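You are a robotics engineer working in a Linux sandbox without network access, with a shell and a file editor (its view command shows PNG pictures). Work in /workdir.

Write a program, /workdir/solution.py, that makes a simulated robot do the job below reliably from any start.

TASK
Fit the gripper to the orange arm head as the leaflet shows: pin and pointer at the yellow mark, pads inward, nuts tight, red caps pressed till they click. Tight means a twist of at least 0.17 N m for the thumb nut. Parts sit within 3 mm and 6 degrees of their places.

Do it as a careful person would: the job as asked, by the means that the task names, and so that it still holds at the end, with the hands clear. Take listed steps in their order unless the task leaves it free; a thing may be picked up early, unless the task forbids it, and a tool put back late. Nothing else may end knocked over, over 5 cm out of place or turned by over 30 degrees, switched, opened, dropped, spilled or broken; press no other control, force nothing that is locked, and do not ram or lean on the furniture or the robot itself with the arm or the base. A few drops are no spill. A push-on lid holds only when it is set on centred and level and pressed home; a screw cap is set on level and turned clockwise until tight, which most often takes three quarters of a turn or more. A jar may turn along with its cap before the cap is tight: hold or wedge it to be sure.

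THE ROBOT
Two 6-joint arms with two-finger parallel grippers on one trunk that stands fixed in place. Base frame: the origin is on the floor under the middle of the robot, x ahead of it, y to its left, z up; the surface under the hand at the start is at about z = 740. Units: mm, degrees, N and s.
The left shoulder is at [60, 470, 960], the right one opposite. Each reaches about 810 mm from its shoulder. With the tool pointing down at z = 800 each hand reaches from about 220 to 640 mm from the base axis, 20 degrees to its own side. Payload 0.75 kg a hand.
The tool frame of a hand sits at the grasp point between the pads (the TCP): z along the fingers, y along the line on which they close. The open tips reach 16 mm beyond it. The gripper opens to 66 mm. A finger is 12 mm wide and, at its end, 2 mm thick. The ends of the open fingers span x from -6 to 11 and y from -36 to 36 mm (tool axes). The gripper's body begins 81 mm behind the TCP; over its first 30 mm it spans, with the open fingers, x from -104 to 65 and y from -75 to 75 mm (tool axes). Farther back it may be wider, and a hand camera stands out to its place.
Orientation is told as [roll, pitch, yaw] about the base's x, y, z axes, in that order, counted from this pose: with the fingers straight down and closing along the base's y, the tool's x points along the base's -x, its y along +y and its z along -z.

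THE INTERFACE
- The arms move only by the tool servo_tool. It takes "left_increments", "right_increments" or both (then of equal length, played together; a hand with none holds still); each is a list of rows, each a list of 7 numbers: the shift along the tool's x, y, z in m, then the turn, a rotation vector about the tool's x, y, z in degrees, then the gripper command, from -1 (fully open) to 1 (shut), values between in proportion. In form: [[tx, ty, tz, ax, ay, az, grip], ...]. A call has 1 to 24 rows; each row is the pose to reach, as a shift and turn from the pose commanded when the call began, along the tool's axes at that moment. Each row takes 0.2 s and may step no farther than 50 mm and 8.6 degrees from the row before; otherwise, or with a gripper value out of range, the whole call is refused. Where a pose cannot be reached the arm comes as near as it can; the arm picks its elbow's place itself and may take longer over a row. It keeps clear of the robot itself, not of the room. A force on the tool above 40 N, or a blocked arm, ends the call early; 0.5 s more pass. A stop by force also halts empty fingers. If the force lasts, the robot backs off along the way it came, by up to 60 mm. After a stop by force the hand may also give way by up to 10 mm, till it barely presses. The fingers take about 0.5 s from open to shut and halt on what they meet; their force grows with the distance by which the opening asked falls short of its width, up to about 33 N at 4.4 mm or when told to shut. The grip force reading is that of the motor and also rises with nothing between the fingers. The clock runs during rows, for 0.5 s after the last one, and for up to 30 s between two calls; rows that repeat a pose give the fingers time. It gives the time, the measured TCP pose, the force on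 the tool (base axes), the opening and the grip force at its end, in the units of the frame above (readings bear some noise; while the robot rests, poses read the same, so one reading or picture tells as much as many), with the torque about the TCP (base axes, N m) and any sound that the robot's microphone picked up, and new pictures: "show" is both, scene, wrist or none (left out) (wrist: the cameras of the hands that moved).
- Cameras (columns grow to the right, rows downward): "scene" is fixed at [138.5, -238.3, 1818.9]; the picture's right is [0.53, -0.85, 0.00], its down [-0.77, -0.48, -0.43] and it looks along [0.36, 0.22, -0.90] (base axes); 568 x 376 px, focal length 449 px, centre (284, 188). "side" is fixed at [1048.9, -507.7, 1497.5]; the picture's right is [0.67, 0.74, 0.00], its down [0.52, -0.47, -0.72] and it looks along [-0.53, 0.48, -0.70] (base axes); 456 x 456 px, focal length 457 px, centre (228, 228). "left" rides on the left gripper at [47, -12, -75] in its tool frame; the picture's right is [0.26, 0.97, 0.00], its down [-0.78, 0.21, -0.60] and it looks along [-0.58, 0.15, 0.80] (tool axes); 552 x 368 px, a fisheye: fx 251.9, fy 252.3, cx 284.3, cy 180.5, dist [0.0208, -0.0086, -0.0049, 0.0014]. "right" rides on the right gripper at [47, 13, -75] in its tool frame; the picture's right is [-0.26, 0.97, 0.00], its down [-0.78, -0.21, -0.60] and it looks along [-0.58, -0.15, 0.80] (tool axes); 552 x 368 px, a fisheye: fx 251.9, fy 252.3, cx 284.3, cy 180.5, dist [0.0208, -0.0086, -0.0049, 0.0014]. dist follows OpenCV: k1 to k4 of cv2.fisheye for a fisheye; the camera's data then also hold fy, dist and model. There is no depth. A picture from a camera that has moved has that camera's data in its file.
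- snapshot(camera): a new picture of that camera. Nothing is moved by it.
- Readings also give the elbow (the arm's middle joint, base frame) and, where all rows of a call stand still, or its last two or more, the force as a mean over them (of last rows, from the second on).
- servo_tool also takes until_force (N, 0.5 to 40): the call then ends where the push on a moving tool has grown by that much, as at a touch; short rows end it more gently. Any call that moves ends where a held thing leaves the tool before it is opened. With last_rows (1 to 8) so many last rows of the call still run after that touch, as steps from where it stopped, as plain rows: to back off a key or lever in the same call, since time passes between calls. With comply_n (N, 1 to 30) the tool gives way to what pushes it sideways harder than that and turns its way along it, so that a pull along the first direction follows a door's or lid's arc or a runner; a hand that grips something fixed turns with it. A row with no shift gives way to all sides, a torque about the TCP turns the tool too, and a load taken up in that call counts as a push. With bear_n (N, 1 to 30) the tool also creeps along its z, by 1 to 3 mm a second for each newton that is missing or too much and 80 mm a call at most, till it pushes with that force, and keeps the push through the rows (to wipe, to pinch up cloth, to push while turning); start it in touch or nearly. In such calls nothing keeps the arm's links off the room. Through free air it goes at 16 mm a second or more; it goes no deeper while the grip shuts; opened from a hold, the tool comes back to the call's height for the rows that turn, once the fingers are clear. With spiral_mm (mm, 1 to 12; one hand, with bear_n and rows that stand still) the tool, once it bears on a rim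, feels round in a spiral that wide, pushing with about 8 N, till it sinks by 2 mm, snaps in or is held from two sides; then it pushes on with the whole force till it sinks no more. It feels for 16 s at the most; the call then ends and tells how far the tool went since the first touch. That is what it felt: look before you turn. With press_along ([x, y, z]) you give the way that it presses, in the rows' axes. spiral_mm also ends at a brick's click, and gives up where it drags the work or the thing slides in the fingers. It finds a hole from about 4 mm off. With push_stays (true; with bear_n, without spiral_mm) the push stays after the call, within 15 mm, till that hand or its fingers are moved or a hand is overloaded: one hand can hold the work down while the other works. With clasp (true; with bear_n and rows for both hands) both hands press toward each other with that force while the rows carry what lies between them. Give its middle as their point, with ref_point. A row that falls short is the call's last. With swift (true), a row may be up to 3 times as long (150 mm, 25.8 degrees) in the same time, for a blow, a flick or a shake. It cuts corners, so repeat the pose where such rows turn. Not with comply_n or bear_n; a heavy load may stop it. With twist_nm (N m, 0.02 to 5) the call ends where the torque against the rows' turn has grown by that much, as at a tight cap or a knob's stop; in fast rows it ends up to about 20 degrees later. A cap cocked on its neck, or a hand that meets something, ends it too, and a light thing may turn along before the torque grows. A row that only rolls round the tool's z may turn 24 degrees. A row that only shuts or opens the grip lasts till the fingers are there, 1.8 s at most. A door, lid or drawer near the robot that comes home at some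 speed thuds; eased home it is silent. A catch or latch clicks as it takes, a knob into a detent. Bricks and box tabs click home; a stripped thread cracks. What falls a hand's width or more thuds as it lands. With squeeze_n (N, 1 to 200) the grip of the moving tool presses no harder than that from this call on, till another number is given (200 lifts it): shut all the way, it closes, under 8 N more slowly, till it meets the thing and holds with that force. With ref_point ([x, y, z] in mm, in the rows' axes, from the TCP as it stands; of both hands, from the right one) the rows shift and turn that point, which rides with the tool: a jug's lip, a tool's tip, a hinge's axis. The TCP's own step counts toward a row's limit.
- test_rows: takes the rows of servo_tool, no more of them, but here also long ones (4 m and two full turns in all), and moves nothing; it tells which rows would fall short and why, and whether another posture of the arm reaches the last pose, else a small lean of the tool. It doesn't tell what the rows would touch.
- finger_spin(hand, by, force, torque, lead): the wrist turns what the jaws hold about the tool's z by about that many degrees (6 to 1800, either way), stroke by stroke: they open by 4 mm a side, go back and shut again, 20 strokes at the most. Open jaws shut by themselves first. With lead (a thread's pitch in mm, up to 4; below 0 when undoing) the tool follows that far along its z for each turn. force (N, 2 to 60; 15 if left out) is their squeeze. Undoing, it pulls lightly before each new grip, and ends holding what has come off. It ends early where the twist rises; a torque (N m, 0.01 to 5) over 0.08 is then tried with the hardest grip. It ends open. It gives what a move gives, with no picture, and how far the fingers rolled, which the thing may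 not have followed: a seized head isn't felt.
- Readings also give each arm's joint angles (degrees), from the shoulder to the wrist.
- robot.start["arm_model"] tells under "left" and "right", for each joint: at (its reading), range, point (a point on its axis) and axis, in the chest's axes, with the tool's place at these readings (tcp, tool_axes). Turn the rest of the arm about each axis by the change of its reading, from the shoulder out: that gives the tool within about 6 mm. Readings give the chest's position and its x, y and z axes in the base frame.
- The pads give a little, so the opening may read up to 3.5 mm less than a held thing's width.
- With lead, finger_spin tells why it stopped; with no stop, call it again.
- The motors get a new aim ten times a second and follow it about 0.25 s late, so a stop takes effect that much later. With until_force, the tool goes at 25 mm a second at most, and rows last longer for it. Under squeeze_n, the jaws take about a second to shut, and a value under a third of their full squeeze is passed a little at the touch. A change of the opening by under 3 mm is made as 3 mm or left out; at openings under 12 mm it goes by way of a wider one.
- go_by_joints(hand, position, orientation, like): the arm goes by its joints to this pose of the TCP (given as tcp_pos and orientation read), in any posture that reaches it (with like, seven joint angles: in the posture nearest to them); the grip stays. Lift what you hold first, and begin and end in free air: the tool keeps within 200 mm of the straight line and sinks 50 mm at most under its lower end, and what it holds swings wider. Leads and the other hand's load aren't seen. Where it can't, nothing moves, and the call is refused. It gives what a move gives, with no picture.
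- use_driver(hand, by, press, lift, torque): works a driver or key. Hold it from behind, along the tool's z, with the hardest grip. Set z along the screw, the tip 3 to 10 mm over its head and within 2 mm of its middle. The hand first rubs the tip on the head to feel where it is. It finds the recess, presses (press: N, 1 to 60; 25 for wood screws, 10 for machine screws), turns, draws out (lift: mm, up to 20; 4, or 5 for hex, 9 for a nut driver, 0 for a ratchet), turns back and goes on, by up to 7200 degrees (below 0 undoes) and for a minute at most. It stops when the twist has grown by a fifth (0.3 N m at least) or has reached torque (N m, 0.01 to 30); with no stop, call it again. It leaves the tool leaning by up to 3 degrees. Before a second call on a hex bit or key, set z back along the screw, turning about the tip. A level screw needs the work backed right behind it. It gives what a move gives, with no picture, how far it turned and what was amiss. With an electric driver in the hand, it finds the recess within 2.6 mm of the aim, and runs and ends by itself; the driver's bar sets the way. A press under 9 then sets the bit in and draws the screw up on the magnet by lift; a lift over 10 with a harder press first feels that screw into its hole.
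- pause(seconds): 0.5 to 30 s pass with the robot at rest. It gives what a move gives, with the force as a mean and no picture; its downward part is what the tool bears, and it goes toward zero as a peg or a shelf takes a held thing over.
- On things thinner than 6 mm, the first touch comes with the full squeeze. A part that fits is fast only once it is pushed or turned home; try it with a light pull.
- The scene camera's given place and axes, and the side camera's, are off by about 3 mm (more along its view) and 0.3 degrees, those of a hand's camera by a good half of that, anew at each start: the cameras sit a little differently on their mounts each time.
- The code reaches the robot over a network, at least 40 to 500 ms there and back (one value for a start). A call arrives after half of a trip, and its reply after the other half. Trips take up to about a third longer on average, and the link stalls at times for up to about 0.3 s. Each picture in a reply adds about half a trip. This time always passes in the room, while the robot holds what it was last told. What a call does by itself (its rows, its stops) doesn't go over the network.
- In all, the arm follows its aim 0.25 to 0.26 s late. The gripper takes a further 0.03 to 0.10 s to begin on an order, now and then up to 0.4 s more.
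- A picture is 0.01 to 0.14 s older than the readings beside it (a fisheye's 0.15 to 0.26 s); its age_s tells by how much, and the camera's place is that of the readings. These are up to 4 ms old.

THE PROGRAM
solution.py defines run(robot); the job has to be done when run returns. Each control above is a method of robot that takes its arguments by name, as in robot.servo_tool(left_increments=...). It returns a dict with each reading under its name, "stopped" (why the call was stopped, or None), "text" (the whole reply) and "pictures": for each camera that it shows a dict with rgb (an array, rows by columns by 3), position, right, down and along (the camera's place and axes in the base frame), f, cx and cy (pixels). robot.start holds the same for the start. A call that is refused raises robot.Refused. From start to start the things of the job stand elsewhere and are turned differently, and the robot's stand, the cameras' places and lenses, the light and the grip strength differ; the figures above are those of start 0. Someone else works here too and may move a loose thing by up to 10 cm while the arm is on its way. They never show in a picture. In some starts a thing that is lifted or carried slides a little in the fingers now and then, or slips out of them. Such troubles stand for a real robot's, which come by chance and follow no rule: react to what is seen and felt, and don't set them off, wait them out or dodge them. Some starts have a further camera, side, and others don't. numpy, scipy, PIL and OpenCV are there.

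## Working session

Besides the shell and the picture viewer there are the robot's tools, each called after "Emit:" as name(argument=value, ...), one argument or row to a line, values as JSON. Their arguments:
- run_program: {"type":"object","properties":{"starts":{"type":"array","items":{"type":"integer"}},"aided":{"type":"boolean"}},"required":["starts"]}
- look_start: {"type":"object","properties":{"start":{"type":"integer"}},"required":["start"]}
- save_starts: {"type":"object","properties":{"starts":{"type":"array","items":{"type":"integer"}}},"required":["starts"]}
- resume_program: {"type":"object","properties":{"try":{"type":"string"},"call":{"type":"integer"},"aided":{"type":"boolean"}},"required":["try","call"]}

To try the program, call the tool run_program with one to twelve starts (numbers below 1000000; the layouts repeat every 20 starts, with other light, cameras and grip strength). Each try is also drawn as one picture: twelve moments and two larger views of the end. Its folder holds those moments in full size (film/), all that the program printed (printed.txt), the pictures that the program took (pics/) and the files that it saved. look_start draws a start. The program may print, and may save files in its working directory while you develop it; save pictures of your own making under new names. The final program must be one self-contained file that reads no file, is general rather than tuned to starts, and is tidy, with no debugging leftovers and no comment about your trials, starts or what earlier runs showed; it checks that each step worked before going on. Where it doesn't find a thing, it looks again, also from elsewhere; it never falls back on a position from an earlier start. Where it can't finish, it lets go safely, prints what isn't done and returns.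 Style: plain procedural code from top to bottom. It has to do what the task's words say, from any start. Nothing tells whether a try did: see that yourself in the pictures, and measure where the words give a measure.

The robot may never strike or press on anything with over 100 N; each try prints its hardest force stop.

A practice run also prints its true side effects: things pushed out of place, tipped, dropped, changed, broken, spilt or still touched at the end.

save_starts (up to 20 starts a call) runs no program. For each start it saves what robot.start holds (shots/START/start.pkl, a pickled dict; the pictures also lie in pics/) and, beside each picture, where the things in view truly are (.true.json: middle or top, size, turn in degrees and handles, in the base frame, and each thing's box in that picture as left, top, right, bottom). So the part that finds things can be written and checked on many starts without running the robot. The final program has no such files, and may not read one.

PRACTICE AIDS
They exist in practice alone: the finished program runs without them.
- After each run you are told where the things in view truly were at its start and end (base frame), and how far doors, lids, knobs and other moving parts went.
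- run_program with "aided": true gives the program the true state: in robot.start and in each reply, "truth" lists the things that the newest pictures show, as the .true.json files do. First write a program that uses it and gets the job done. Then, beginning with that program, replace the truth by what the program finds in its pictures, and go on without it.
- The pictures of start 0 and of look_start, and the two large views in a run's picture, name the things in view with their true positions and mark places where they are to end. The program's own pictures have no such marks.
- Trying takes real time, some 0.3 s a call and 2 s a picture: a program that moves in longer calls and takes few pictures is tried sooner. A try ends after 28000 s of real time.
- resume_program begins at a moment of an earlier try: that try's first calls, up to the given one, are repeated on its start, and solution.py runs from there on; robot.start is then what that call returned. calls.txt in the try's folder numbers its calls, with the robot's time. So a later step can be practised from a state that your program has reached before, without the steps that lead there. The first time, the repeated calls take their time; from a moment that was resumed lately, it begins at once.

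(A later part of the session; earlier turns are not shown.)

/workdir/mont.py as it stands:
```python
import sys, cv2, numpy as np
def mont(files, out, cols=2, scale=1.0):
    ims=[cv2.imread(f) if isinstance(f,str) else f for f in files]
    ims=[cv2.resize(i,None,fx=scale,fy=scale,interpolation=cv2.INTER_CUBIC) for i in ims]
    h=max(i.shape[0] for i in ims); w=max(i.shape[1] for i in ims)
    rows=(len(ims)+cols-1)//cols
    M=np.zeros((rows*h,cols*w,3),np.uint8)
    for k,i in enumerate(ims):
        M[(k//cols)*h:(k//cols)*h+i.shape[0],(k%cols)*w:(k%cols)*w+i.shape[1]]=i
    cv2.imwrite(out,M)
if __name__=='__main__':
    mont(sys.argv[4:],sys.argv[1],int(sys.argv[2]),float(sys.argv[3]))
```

View /workdir/view/a.png

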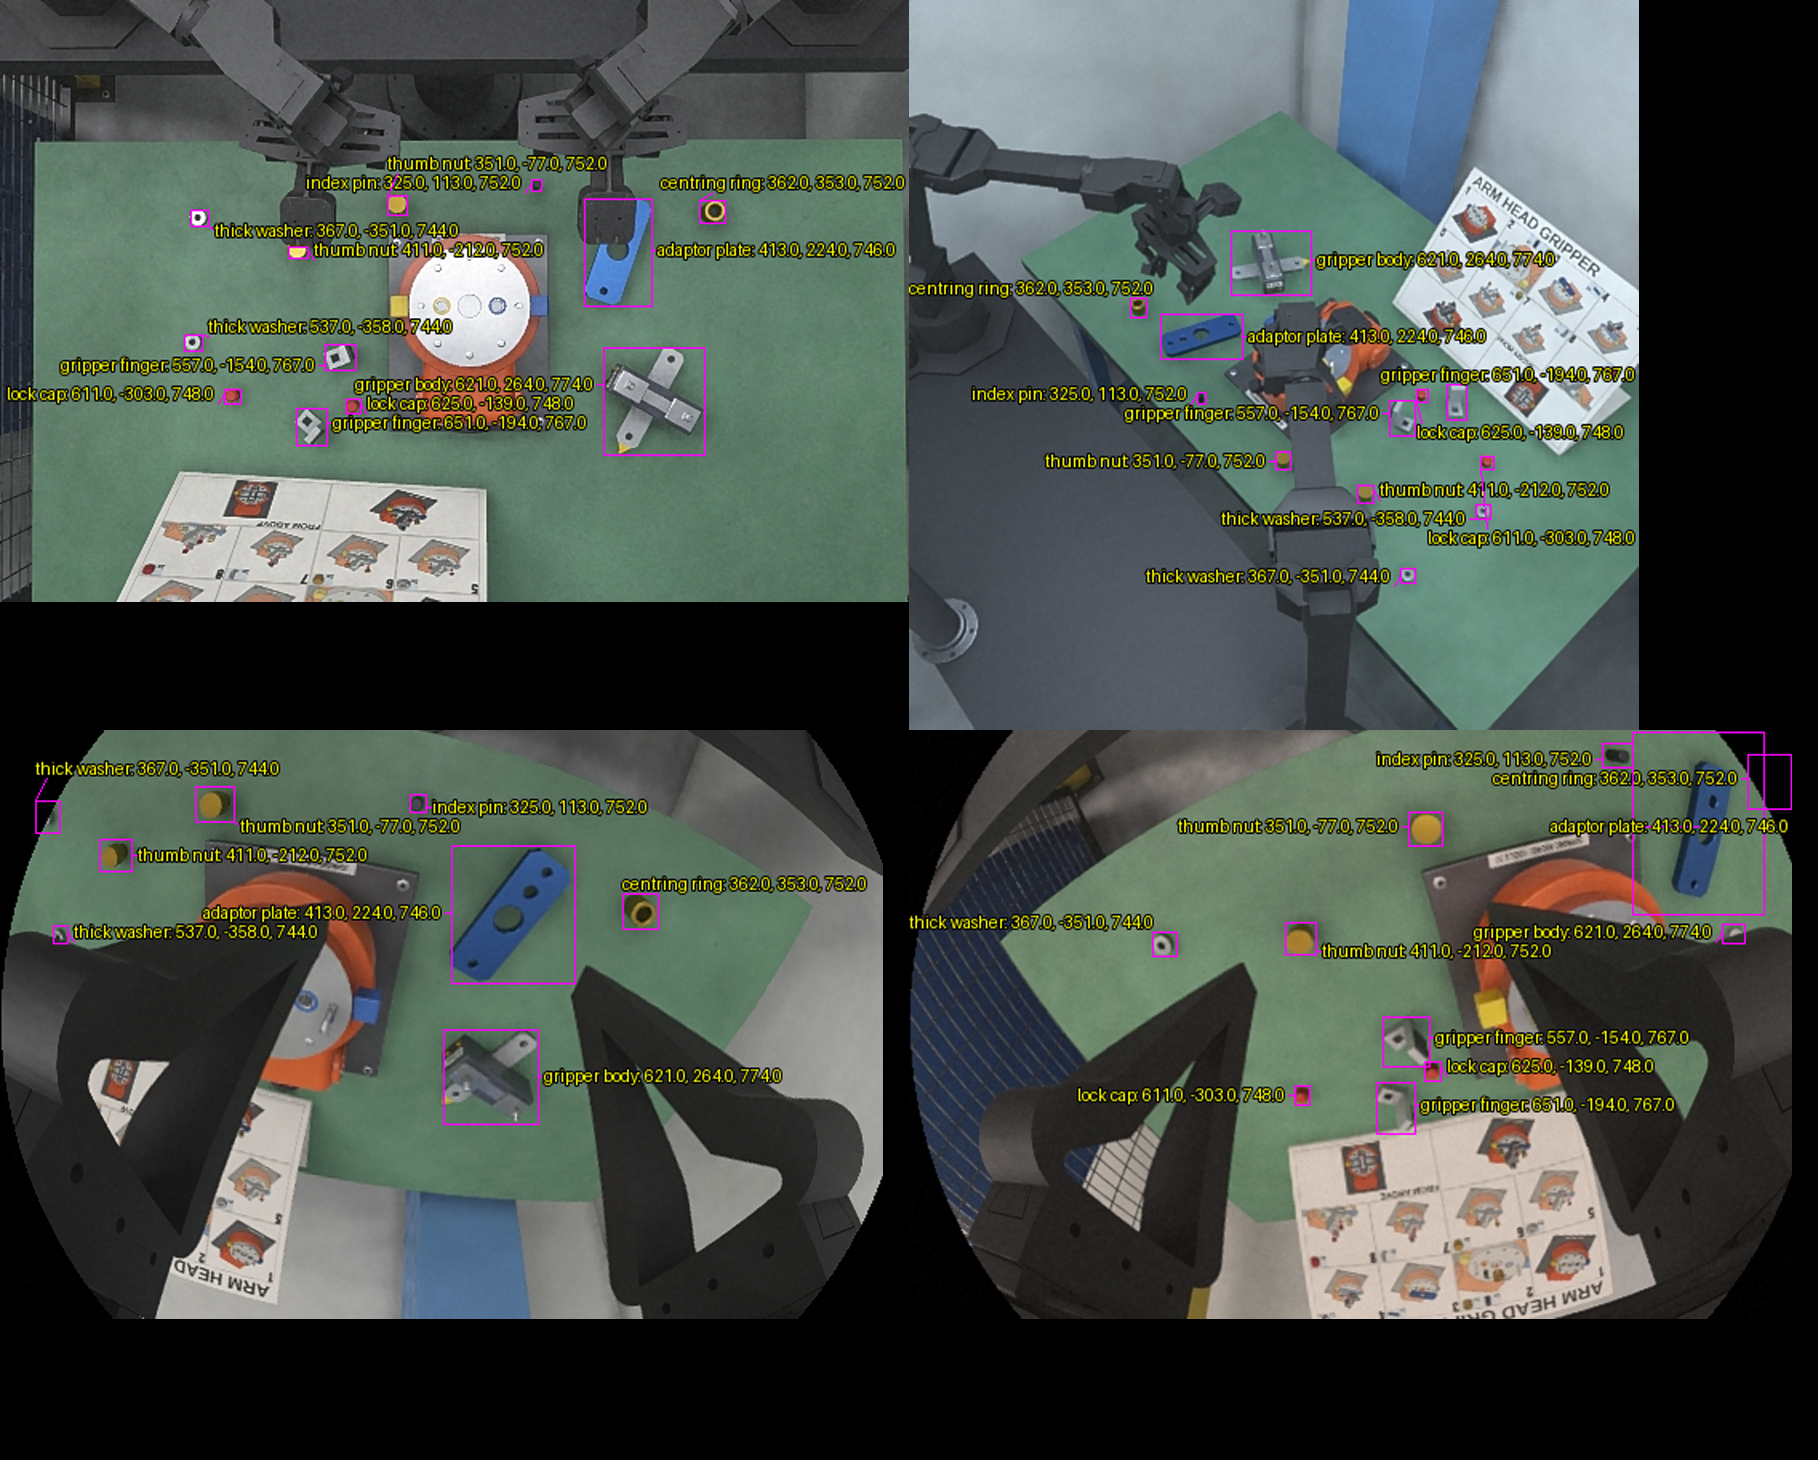

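```bash
cd /workdir; cat > dev.py <<'E'
import pickle, json, glob, cv2, numpy as np
def start(s): return pickle.load(open(f'/workdir/shots/{s}/start.pkl','rb'))
def truth(s):
    T={}
    for f in glob.glob(f'/workdir/shots/{s}/pics/*.true.json'):
        for t in json.load(open(f))['things']: T[(t['name'],tuple(t['centre']))]=t
    return list(T.values())
def proj(p,X):
    X=np.asarray(X,float); R=np.array([p['right'],p['down'],p['along']]); c=(X-np.array(p['position']))@R.T
    if p.get('model')=='fisheye':
        r=np.hypot(c[...,0],c[...,1]); th=np.arctan2(r,c[...,2]); k=p['dist']; t2=th*th
        s=th*(1+t2*(k[0]+t2*(k[1]+t2*(k[2]+t2*k[3]))))/np.maximum(r,1e-9)
        return np.stack([p['cx']+p['f']*s*c[...,0],p['cy']+p['fy']*s*c[...,1]],-1)
    return np.stack([p['cx']+p['f']*c[...,0]/c[...,2],p['cy']+p['f']*c[...,1]/c[...,2]],-1)
def topview(p,z,x0=200,x1=800,y0=-500,y1=500,s=1.0,rgb=None):
    xs=np.arange(x1,x0,-1/s); ys=np.arange(y1,y0,-1/s)
    X,Y=np.meshgrid(xs,ys,indexing='ij'); uv=proj(p,np.stack([X,Y,np.full_like(X,z)],-1)).astype(np.float32)
    return cv2.remap(p['rgb'] if rgb is None else rgb,uv[...,0],uv[...,1],cv2.INTER_CUBIC)
E
python3 -c "
from dev import *
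from mont import mont
ims=[]
for s in range(20):
    d=start(s); im=topview(d['pictures']['scene'],805,300,700,-200,250,0.8)[...,::-1].copy()
    for x in range(300,701,100): cv2.line(im,(0,int((700-x)*.8)),(500,int((700-x)*.8)),(0,0,0),1)
    for y in range(-200,251,100): cv2.line(im,(int((250-y)*.8),0),(int((250-y)*.8),500),(0,0,0) if y else (255,0,255),1)
    for sy in (470,-470): cv2.circle(im,(int((250-sy)*.8),int(640*.8)),int(600*.8),(0,255,255),1)
    cv2.putText(im,str(s),(5,25),0,0.8,(255,255,255),2)
    ims.append(im)
mont(ims,'view/a.png',5,1)
"
```

```text
(no output)
```

View /workdir/view/a.png

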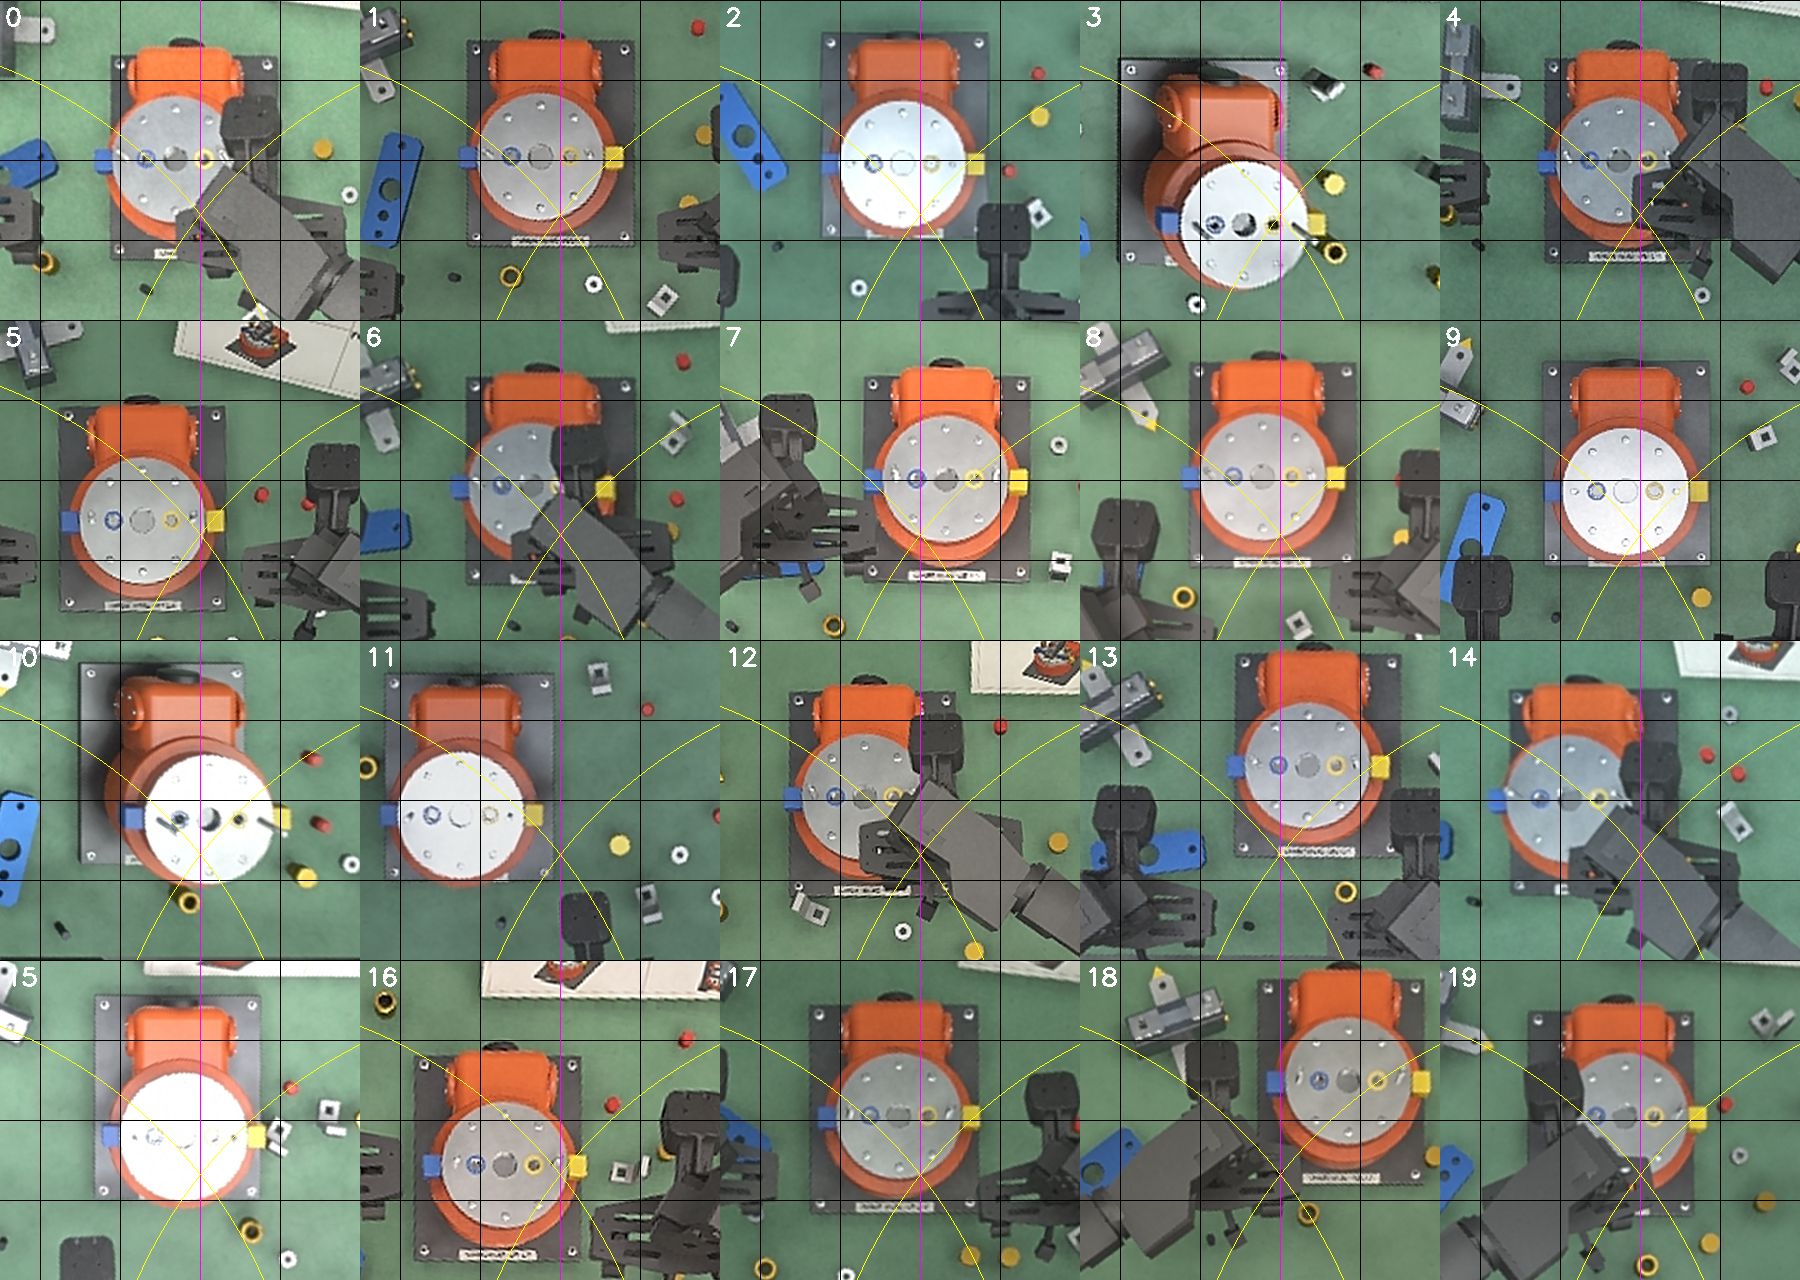

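```bash
cd /workdir; python3 -c "
from dev import *
for s in (5,7):
  print([t for t in truth(s) if t['name']=='leaflet'])
for s in range(20):
  d=start(s); m=d['arm_model']
  print(s,[ (round(np.linalg.norm(np.diff(np.array(m[h]['point'])[[1,3]],axis=0)),1),round(np.linalg.norm(np.diff(np.array(m[h]['point'])[[3,5]],axis=0)),1),round(np.linalg.norm(np.array(m[h]['point'])[5]-m[h]['tcp']),1),m[h]['point'][1]) for h in m], d['pictures']['left']['cx'],d['pictures']['left']['dist'])
"
python3 mont.py view/a.png 2 1.6 shots/5/pics/000_{scene,side,left,right}.png
```

```text
[{'name': 'leaflet', 'centre': [722.0, -199.0, 873.0], 'size': [420.0, 193.0, 265.0], 'yaw': -104.0, 'tilt': 0, 'foot_top_z': [740.0, 1005.0], 'box': [65, 187, 124, 249]}]
[{'name': 'leaflet', 'centre': [818.0, -350.0, 873.0], 'size': [420.0, 193.0, 265.0], 'yaw': -95.0, 'tilt': 0, 'foot_top_z': [740.0, 1005.0], 'box': [60, 208, 127, 370]}]
0 [(np.float64(305.9), np.float64(300.0), np.float64(199.7), [60.0, 470.0, 0.0]), (np.float64(305.8), np.float64(300.0), np.float64(199.8), [60.0, -470.0, 0.0])] 284.3 [ 0.0208 -0.0086 -0.0049  0.0014]
1 [(np.float64(305.8), np.float64(300.0), np.float64(199.7), [60.0, 470.0, 0.0]), (np.float64(305.9), np.float64(299.9), np.float64(199.7), [60.0, -470.0, 0.0])] 284.3 [ 0.0208 -0.0086 -0.0049  0.0014]
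2 [(np.float64(305.8), np.float64(300.0), np.float64(199.7), [60.0, 470.0, 0.0]), (np.float64(305.9), np.float64(300.0), np.float64(199.8), [60.0, -470.0, 0.0])] 284.3 [ 0.0208 -0.0086 -0.0049  0.0014]
3 [(np.float64(305.9), np.float64(300.0), np.float64(199.7), [60.0, 470.0, 0.0]), (np.float64(305.9), np.float64(300.0), np.float64(199.7), [60.0, -470.0, 0.0])] 284.3 [ 0.0208 -0.0086 -0.0049  0.0014]
4 [(np.float64(305.8), np.float64(299.9), np.float64(199.8), [60.0, 470.0, 0.0]), (np.float64(305.9), np.float64(299.9), np.float64(199.8), [60.0, -470.0, 0.0])] 284.3 [ 0.0208 -0.0086 -0.0049  0.0014]
5 [(np.float64(305.9), np.float64(300.1), np.float64(199.7), [60.0, 470.0, 0.0]), (np.float64(305.9), np.float64(300.0), np.float64(199.7), [60.0, -470.0, 0.0])] 284.3 [ 0.0208 -0.0086 -0.0049  0.0014]
6 [(np.float64(305.8), np.float64(300.0), np.float64(199.7), [60.0, 470.0, 0.0]), (np.float64(305.9), np.float64(300.1), np.float64(199.8), [60.0, -470.0, 0.0])] 284.3 [ 0.0208 -0.0086 -0.0049  0.0014]
7 [(np.float64(305.8), np.float64(300.0), np.float64(199.7), [60.0, 470.0, 0.0]), (np.float64(305.9), np.float64(300.0), np.float64(199.7), [60.0, -470.0, 0.0])] 284.3 [ 0.0208 -0.0086 -0.0049  0.0014]
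8 [(np.float64(305.9), np.float64(300.0), np.float64(199.7), [60.0, 470.0, 0.0]), (np.float64(305.9), np.float64(300.0), np.float64(199.7), [60.0, -470.0, 0.0])] 284.3 [ 0.0208 -0.0086 -0.0049  0.0014]
9 [(np.float64(305.8), np.float64(300.0), np.float64(199.8), [60.0, 470.0, 0.0]), (np.float64(305.9), np.float64(300.0), np.float64(199.7), [60.0, -470.0, 0.0])] 284.3 [ 0.0208 -0.0086 -0.0049  0.0014]
10 [(np.float64(305.9), np.float64(300.0), np.float64(199.8), [60.0, 470.0, 0.0]), (np.float64(305.8), np.float64(300.0), np.float64(199.7), [60.0, -470.0, 0.0])] 284.3 [ 0.0208 -0.0086 -0.0049  0.0014]
11 [(np.float64(305.8), np.float64(299.9), np.float64(199.7), [60.0, 470.0, 0.0]), (np.float64(305.9), np.float64(300.0), np.float64(199.7), [60.0, -470.0, 0.0])] 284.3 [ 0.0208 -0.0086 -0.0049  0.0014]
12 [(np.float64(305.8), np.float64(300.0), np.float64(199.7), [60.0, 470.0, 0.0]), (np.float64(305.9), np.float64(299.9), np.float64(199.8), [60.0, -470.0, 0.0])] 284.3 [ 0.0208 -0.0086 -0.0049  0.0014]
13 [(np.float64(305.9), np.float64(300.0), np.float64(199.8), [60.0, 470.0, 0.0]), (np.float64(305.9), np.float64(300.0), np.float64(199.7), [60.0, -470.0, 0.0])] 284.3 [ 0.0208 -0.0086 -0.0049  0.0014]
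14 [(np.float64(305.9), np.float64(300.0), np.float64(199.7), [60.0, 470.0, 0.0]), (np.float64(305.8), np.float64(300.0), np.float64(199.8), [60.0, -470.0, 0.0])] 284.3 [ 0.0208 -0.0086 -0.0049  0.0014]
15 [(np.float64(305.9), np.float64(300.0), np.float64(199.7), [60.0, 470.0, 0.0]), (np.float64(305.9), np.float64(300.0), np.float64(199.7), [60.0, -470.0, 0.0])] 284.3 [ 0.0208 -0.0086 -0.0049  0.0014]
16 [(np.float64(305.9), np.float64(300.0), np.float64(199.7), [60.0, 470.0, 0.0]), (np.float64(305.8), np.float64(300.0), np.float64(199.7), [60.0, -470.0, 0.0])] 284.3 [ 0.0208 -0.0086 -0.0049  0.0014]
17 [(np.float64(305.8), np.float64(300.0), np.float64(199.7), [60.0, 470.0, 0.0]), (np.float64(305.8), np.float64(300.0), np.float64(199.8), [60.0, -470.0, 0.0])] 284.3 [ 0.0208 -0.0086 -0.0049  0.0014]
18 [(np.float64(305.9), np.float64(299.9), np.float64(199.7), [60.0, 470.0, 0.0]), (np.float64(305.9), np.float64(299.9), np.float64(199.7), [60.0, -470.0, 0.0])] 284.3 [ 0.0208 -0.0086 -0.0049  0.0014]
19 [(np.float64(305.9), np.float64(300.1), np.float64(199.7), [60.0, 470.0, 0.0]), (np.float64(305.8), np.float64(300.0), np.float64(199.7), [60.0, -470.0, 0.0])] 284.3 [ 0.0208 -0.0086 -0.0049  0.0014]
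```

View /workdir/view/a.png

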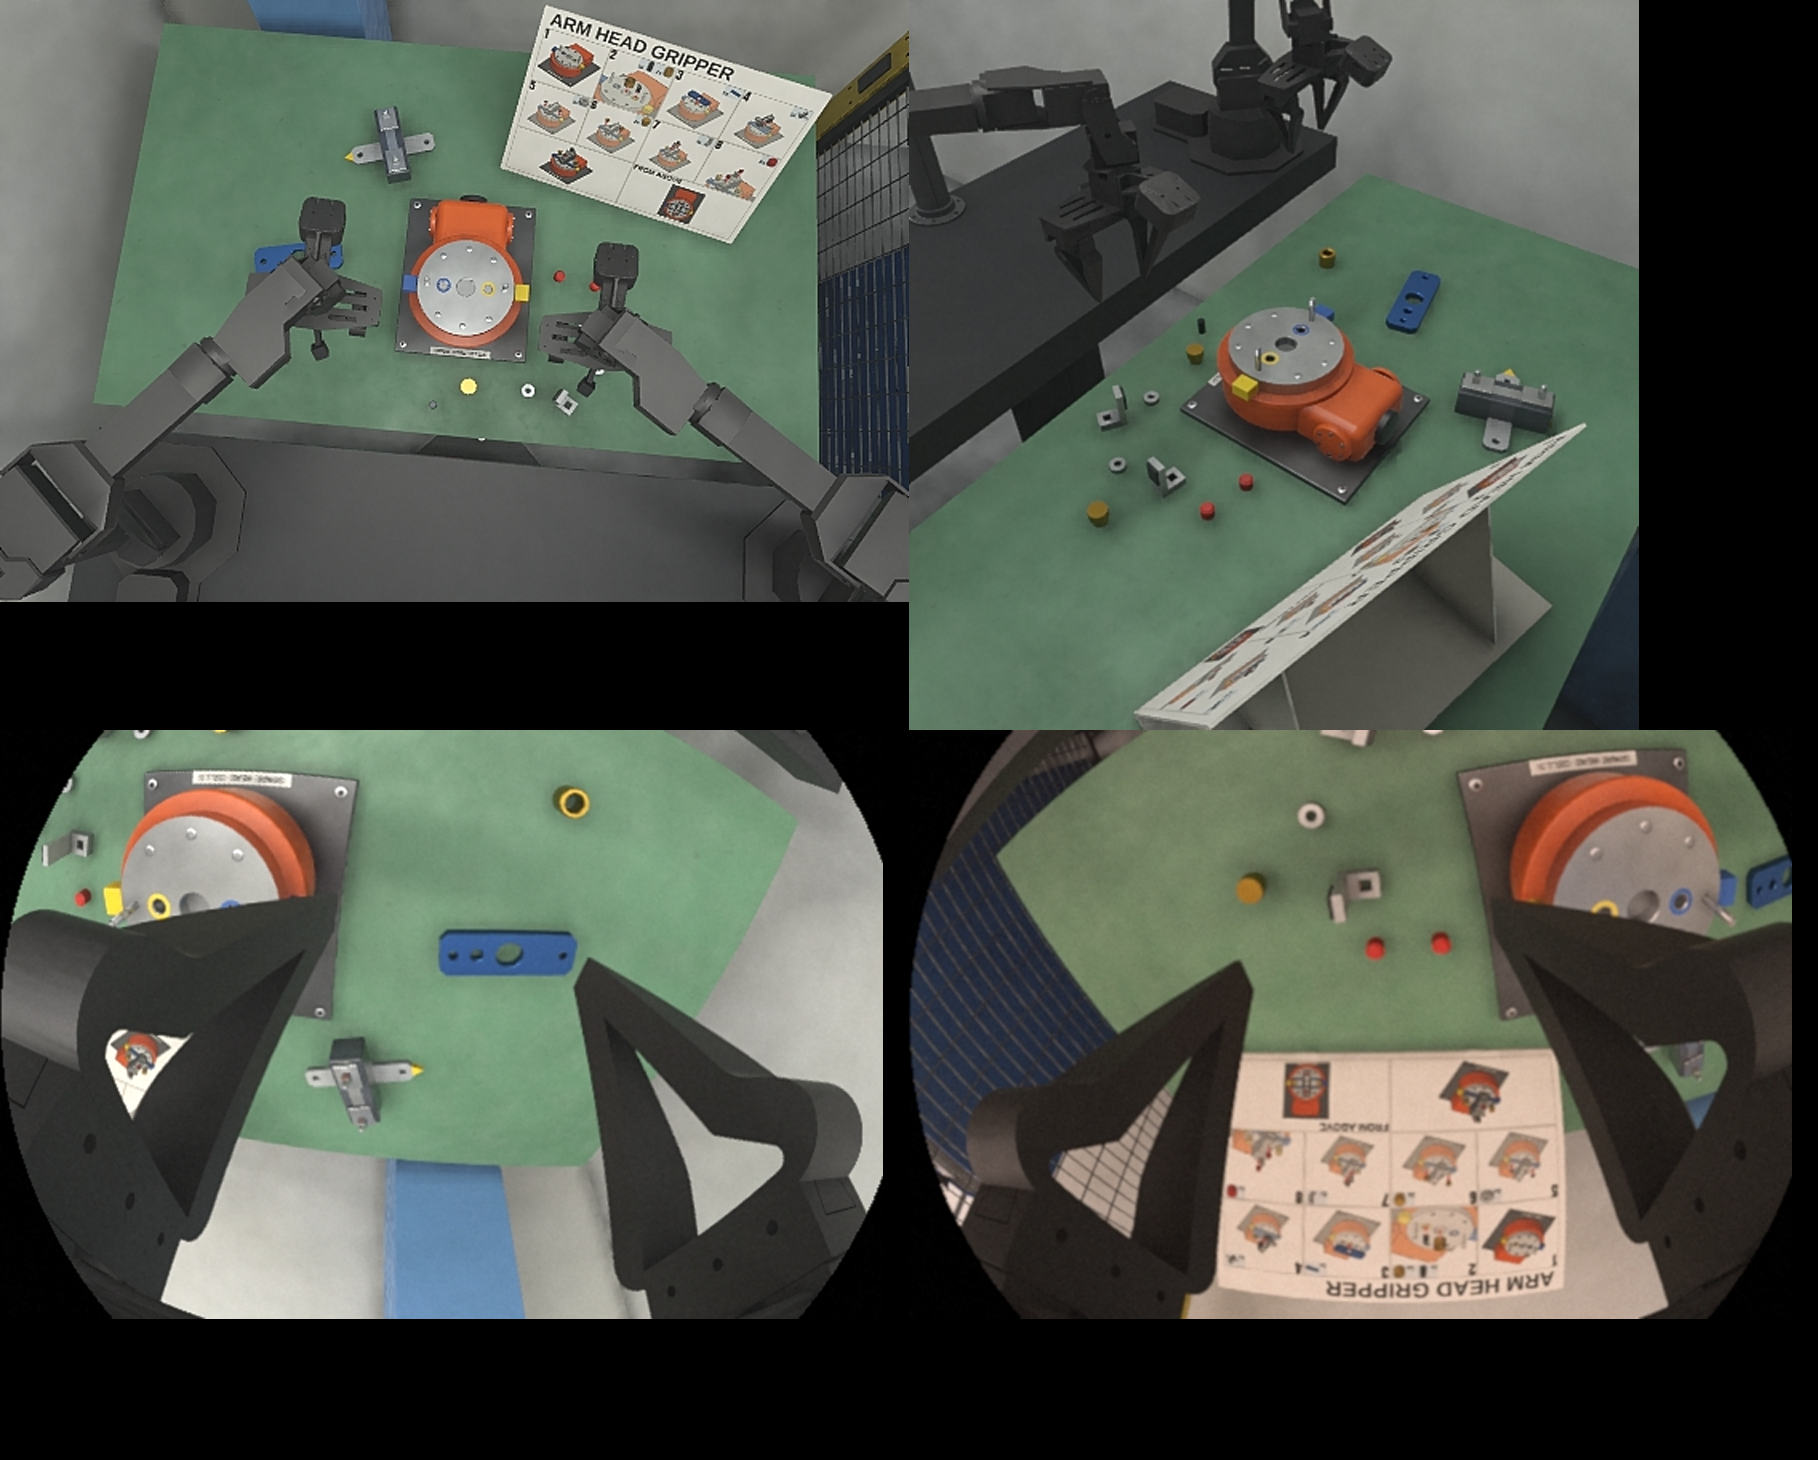

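```bash
cd /workdir; mkdir -p exp; cat > exp/lib0.py <<'E'
import numpy as np, pickle, cv2, time
from scipy.spatial.transform import Rotation as Rot
R0=np.diag([-1.,1.,-1.])
def rot(rpy): return Rot.from_euler('xyz',rpy,degrees=True).as_matrix()@R0
def rv(v): return Rot.from_rotvec(np.radians(v)).as_matrix()
def rvec(R): return np.degrees(Rot.from_matrix(R).as_rotvec())
S={}
LOG=[]
def init(robot):
    S['robot']=robot; S['r']=robot.start
    for h in ('left','right'):
        S[h]=dict(p=np.array(robot.start[h+'_tcp_pos'])+[0,0,0],R=rot([0,0,0]),g=-1.0)
def meas(h): return np.array(S['r'][h+'_tcp_pos']),rot(S['r'][h+'_orientation'])
def call(name,**k):
    r=getattr(S['robot'],name)(**k)
    if 'left_tcp_pos' in r: S['r']=r
    return r
def go(h,p=None,R=None,g=None,step=40,astep=8,hold=0,**k):
    a=S[h]; p=a['p'] if p is None else np.array(p,float); R=a['R'] if R is None else R; g=a['g'] if g is None else g
    d=p-a['p']; w=rvec(a['R'].T@R)
    n=max(1,int(np.ceil(max(np.linalg.norm(d)/step,np.linalg.norm(w)/astep))))
    P=[(a['p']+d*i/n,a['R']@rv(w*i/n)) for i in range(1,n+1)]; P+=[P[-1]]*hold
    while P:
        C,P=P[:24],P[24:]
        rows=[[*(a['R'].T@(q-a['p'])/1000),*rvec(a['R'].T@Q),g] for q,Q in C]
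        r=call('servo_tool',**{h+'_increments':[[float(x) for x in w] for w in rows]},**k)
        a['p'],a['R']=C[-1]; a['g']=g
        if r['stopped']:
            print('STOP',r['stopped']); a['p'],a['R']=meas(h); break
    return r
def rep(h,tag=''):
    p,R=meas(h); a=S[h]; r=S['r']
    print(tag,h,'t',r['time'],'cmd',a['p'].round(1),'err',(p-a['p']).round(1),'rot',rvec(R@a['R'].T).round(1),'F',r[h+'_ft_force'],'T',r[h+'_torque'],'w',r[h+'_grip_width'],r[h+'_grip_force'],'q',r[h+'_joint angles'])
def snap(c,tag=''):
    r=S['robot'].snapshot(camera=c)
    p=r['pictures'][c]
    LOG.append(dict(tag=tag,cam=c,pic=p,read={k:v for k,v in S['r'].items() if k not in('pictures','arm_model')},truth=r.get('truth')))
    return r
def dump(): pickle.dump(LOG,open('log.pkl','wb'))
E
cat > exp/e1.py <<'E'
def run(robot):
    init(robot)
    h='right'
    n=np.array([-0.785,0.195,0.59]); u=np.array([-0.24,-0.97,0]); v=np.cross(n,u); v*=np.sign(v[2])
    c=np.array([722,-199,873.])
    print(robot.test_rows(right_increments=[[-0.4,0,0,0,0,0,-1]])['text'])
    R=rot([0,-42,-14])
    go(h,c+n*150,R); rep(h)
    r=snap(h); print(r.keys()); print(r['text'])
    for b in (70,-10,-85):
        for a in (-150,-50,50,150):
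            q=c+u*a+v*b+n*55
            if b<-50 and a<0: q=q+[0,0,25]
            go(h,q,R,hold=1); rep(h); snap(h,'leaf')
    go(h,c+n*150,R)
    r=go(h,[340,-200,1000],rot([0,0,0])); rep(h); print(r['text'])
    h='left'
    for q,o in (([440,75,930],[0,0,0]),([440,75,900],[0,-20,0]),([440,75,900],[0,20,0]),([440,75,900],[-20,0,-60]),([440,75,900],[-45,0,-90]),([480,360,900],[0,0,0]),([480,360,790],[0,0,0]),([315,367,900],[0,0,0]),([315,367,795],[0,0,0]),([500,300,900],[0,0,0]),([680,235,850],[0,-30,-20]),([660,245,820],[0,-55,-20]),([680,235,850],[0,-20,-70]),([500,300,1000],[0,0,0])):
        go(h,q,rot(o),hold=1); rep(h); snap(h,'l')
    h='right'
    for q,o in (([413,-146,900],[0,0,0]),([413,-146,825],[0,0,0]),([413,-146,825],[0,0,60]),([413,-146,825],[0,0,120]),([380,-234,825],[0,0,30]),([380,-234,790],[0,0,30]),([480,-149,825],[0,0,30]),([480,-149,785],[0,0,30]),([342,-161,825],[0,0,30]),([342,-161,785],[0,0,30]),([342,-161,1000],[0,0,0])):
        go(h,q,rot(o),hold=1); rep(h); snap(h,'r')
    dump()
E
cat exp/lib0.py exp/e1.py > solution.py
```

```text
(no output)
```

Emit:
run_program(
  starts=[5],
  aided=true,
)

```text
start 5: the program ran to its end; ended at 87 s after 79 calls; force stops 0; side effects: none; picture: runs/003_start5/film.png
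truly, at the start (base frame, mm): centring ring middle [315.0, 367.0, 752.0], turned 114.0 degrees; index pin middle [257.0, 107.0, 752.0], turned 90.0 degrees; adaptor plate middle [485.0, 360.0, 746.0], turned -78.0 degrees; gripper body middle [696.0, 226.0, 774.0], turned 107.0 degrees; thick washer middle [295.0, -47.0, 744.0], turned -173.0 degrees; gripper finger middle [413.0, -146.0, 767.0], turned -11.0 degrees; thick washer middle [342.0, -161.0, 744.0], turned -170.0 degrees; gripper finger middle [281.0, -107.0, 767.0], turned 148.0 degrees; thumb nut middle [292.0, 52.0, 752.0], turned 19.0 degrees; lock cap middle [493.0, -87.0, 748.0], turned -23.0 degrees; thumb nut middle [383.0, -234.0, 752.0], turned -101.0 degrees; lock cap middle [482.0, -149.0, 748.0], turned 173.0 degrees; leaflet middle [722.0, -199.0, 873.0], turned -104.0 degrees
truly, at the end (base frame, mm): centring ring middle [315.0, 367.0, 752.0], turned 114.0 degrees; index pin middle [257.0, 107.0, 752.0], turned 90.0 degrees; adaptor plate middle [485.0, 360.0, 746.0], turned -78.0 degrees; gripper body middle [696.0, 226.0, 774.0], turned 107.0 degrees; thick washer middle [295.0, -47.0, 744.0], turned -173.0 degrees; gripper finger middle [413.0, -146.0, 767.0], turned -11.0 degrees; thick washer middle [342.0, -161.0, 744.0], turned -170.0 degrees; gripper finger middle [281.0, -107.0, 767.0], turned 148.0 degrees; thumb nut middle [292.0, 52.0, 752.0], turned 19.0 degrees; lock cap middle [493.0, -87.0, 748.0], turned -23.0 degrees; thumb nut middle [383.0, -234.0, 752.0], turned -101.0 degrees; lock cap middle [482.0, -149.0, 748.0], turned 173.0 degrees
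74.5] rot [  3.6 -17.3  17.5] F [1.1, -1.1, 1.7] T [0.06, 0.09, 0.0] w 66.0 0.0 q [24.2, 30.3, 0.0, 110.0, -138.5, 37.4, 146.2]
 left t 59.6 cmd [680. 235. 850.] err [-72.5  70.5  41.9] rot [-10.3 -31.7  39.6] F [1.4, -1.4, -2.6] T [0.01, 0.0, 0.09] w 66.0 0.1 q [18.8, 25.6, 0.0, 102.8, -78.4, 6.2, 61.7]
 left t 62.9 cmd [ 500.  300. 1000.] err [-117.   -63.6  -72.4] rot [-10.4 -33.3  39.7] F [2.3, -2.1, -1.2] T [0.0, -0.07, -0.1] w 66.0 0.0 q [48.6, 1.7, 0.0, 121.7, -41.4, 41.7, 117.4]
 right t 64.9 cmd [ 413. -146.  900.] err [-115.   -89.2    2.2] rot [-0.7  0.8  0.4] F [-3.4, -2.8, 0.7] T [-0.01, 0.09, -0.06] w 66.0 0.1 q [44.6, 4.0, 0.0, 116.8, 0.1, 60.3, 44.1]
 right t 66.5 cmd [ 413. -146.  825.] err [-109.8  -83.4    6.5] rot [-0.   0.1  0.4] F [0.9, 0.3, 2.0] T [0.0, 0.05, -0.04] w 66.0 0.0 q [44.6, 13.1, 0.0, 120.7, 0.2, 46.3, 44.0]
 right t 69.3 cmd [ 413. -146.  825.] err [-109.9  -85.6    4.6] rot [-0.4 -0.  -0.3] F [-0.2, -0.1, 0.1] T [0.06, -0.03, -0.07] w 66.0 0.1 q [44.6, 13.2, 0.0, 121.0, -0.4, 46.1, -14.9]
 right t 72.1 cmd [ 413. -146.  825.] err [-110.6  -85.5    4.2] rot [-0.2  0.3  0.6] F [-0.5, 1.2, 1.1] T [-0.06, 0.01, -0.02] w 66.0 0.1 q [44.5, 13.2, 0.0, 121.1, 0.0, 46.1, -76.1]
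 right t 75.8 cmd [ 380. -234.  825.] err [-110.5  -85.5    2.9] rot [-0.7  0.8  1.1] F [3.6, 3.1, -1.7] T [-0.02, 0.04, 0.06] w 66.0 0.2 q [35.8, 1.9, 0.0, 138.3, -0.2, 40.9, 4.8]
 right t 77.2 cmd [ 380. -234.  790.] err [-108.   -84.4    7.8] rot [-0.1  0.   1. ] F [0.4, 1.0, 1.8] T [-0.02, 0.06, 0.03] w 66.0 0.0 q [35.6, 7.5, 0.0, 139.7, -0.1, 32.9, 4.7]
 right t 79.2 cmd [ 480. -149.  825.] err [-111.8  -90.8    2.6] rot [-0.8  0.7  0.5] F [-3.1, -2.8, 0.5] T [-0.01, -0.06, 0.1] w 66.0 0.1 q [36.9, 20.1, 0.0, 110.1, -0.2, 50.8, 6.5]
 right t 80.6 cmd [ 480. -149.  785.] err [-107.7  -86.6    7.1] rot [-0.3  0.2  0.5] F [1.1, -0.2, 1.4] T [-0.03, 0.05, 0.07] w 66.0 0.0 q [37.0, 25.2, 0.0, 110.4, -0.2, 44.8, 6.6]
 right t 82.7 cmd [ 342. -161.  825.] err [-108.1  -87.6    2. ] rot [-0.9  0.5  0.5] F [3.2, 3.0, -1.9] T [-0.01, 0.02, 0.08] w 66.0 0.1 q [52.0, 5.5, 0.0, 133.4, -0.2, 42.2, 21.6]
 right t 84.1 cmd [ 342. -161.  785.] err [-108.   -86.3    7.6] rot [-0.2 -0.   0.4] F [1.9, -0.4, 2.5] T [-0.01, 0.02, 0.0] w 66.0 0.0 q [52.1, 11.4, 0.0, 135.1, -0.2, 33.8, 21.7]
 right t 86.5 cmd [ 342. -161. 1000.] err [-109.5  -89.9   -2.5] rot [-1.2  0.8  0.5] F [0.4, -1.6, -2.2] T [0.06, -0.06, 0.05] w 66.0 0.1 q [51.9, -12.7, 0.0, 116.0, -0.1, 78.3, 51.4]
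```

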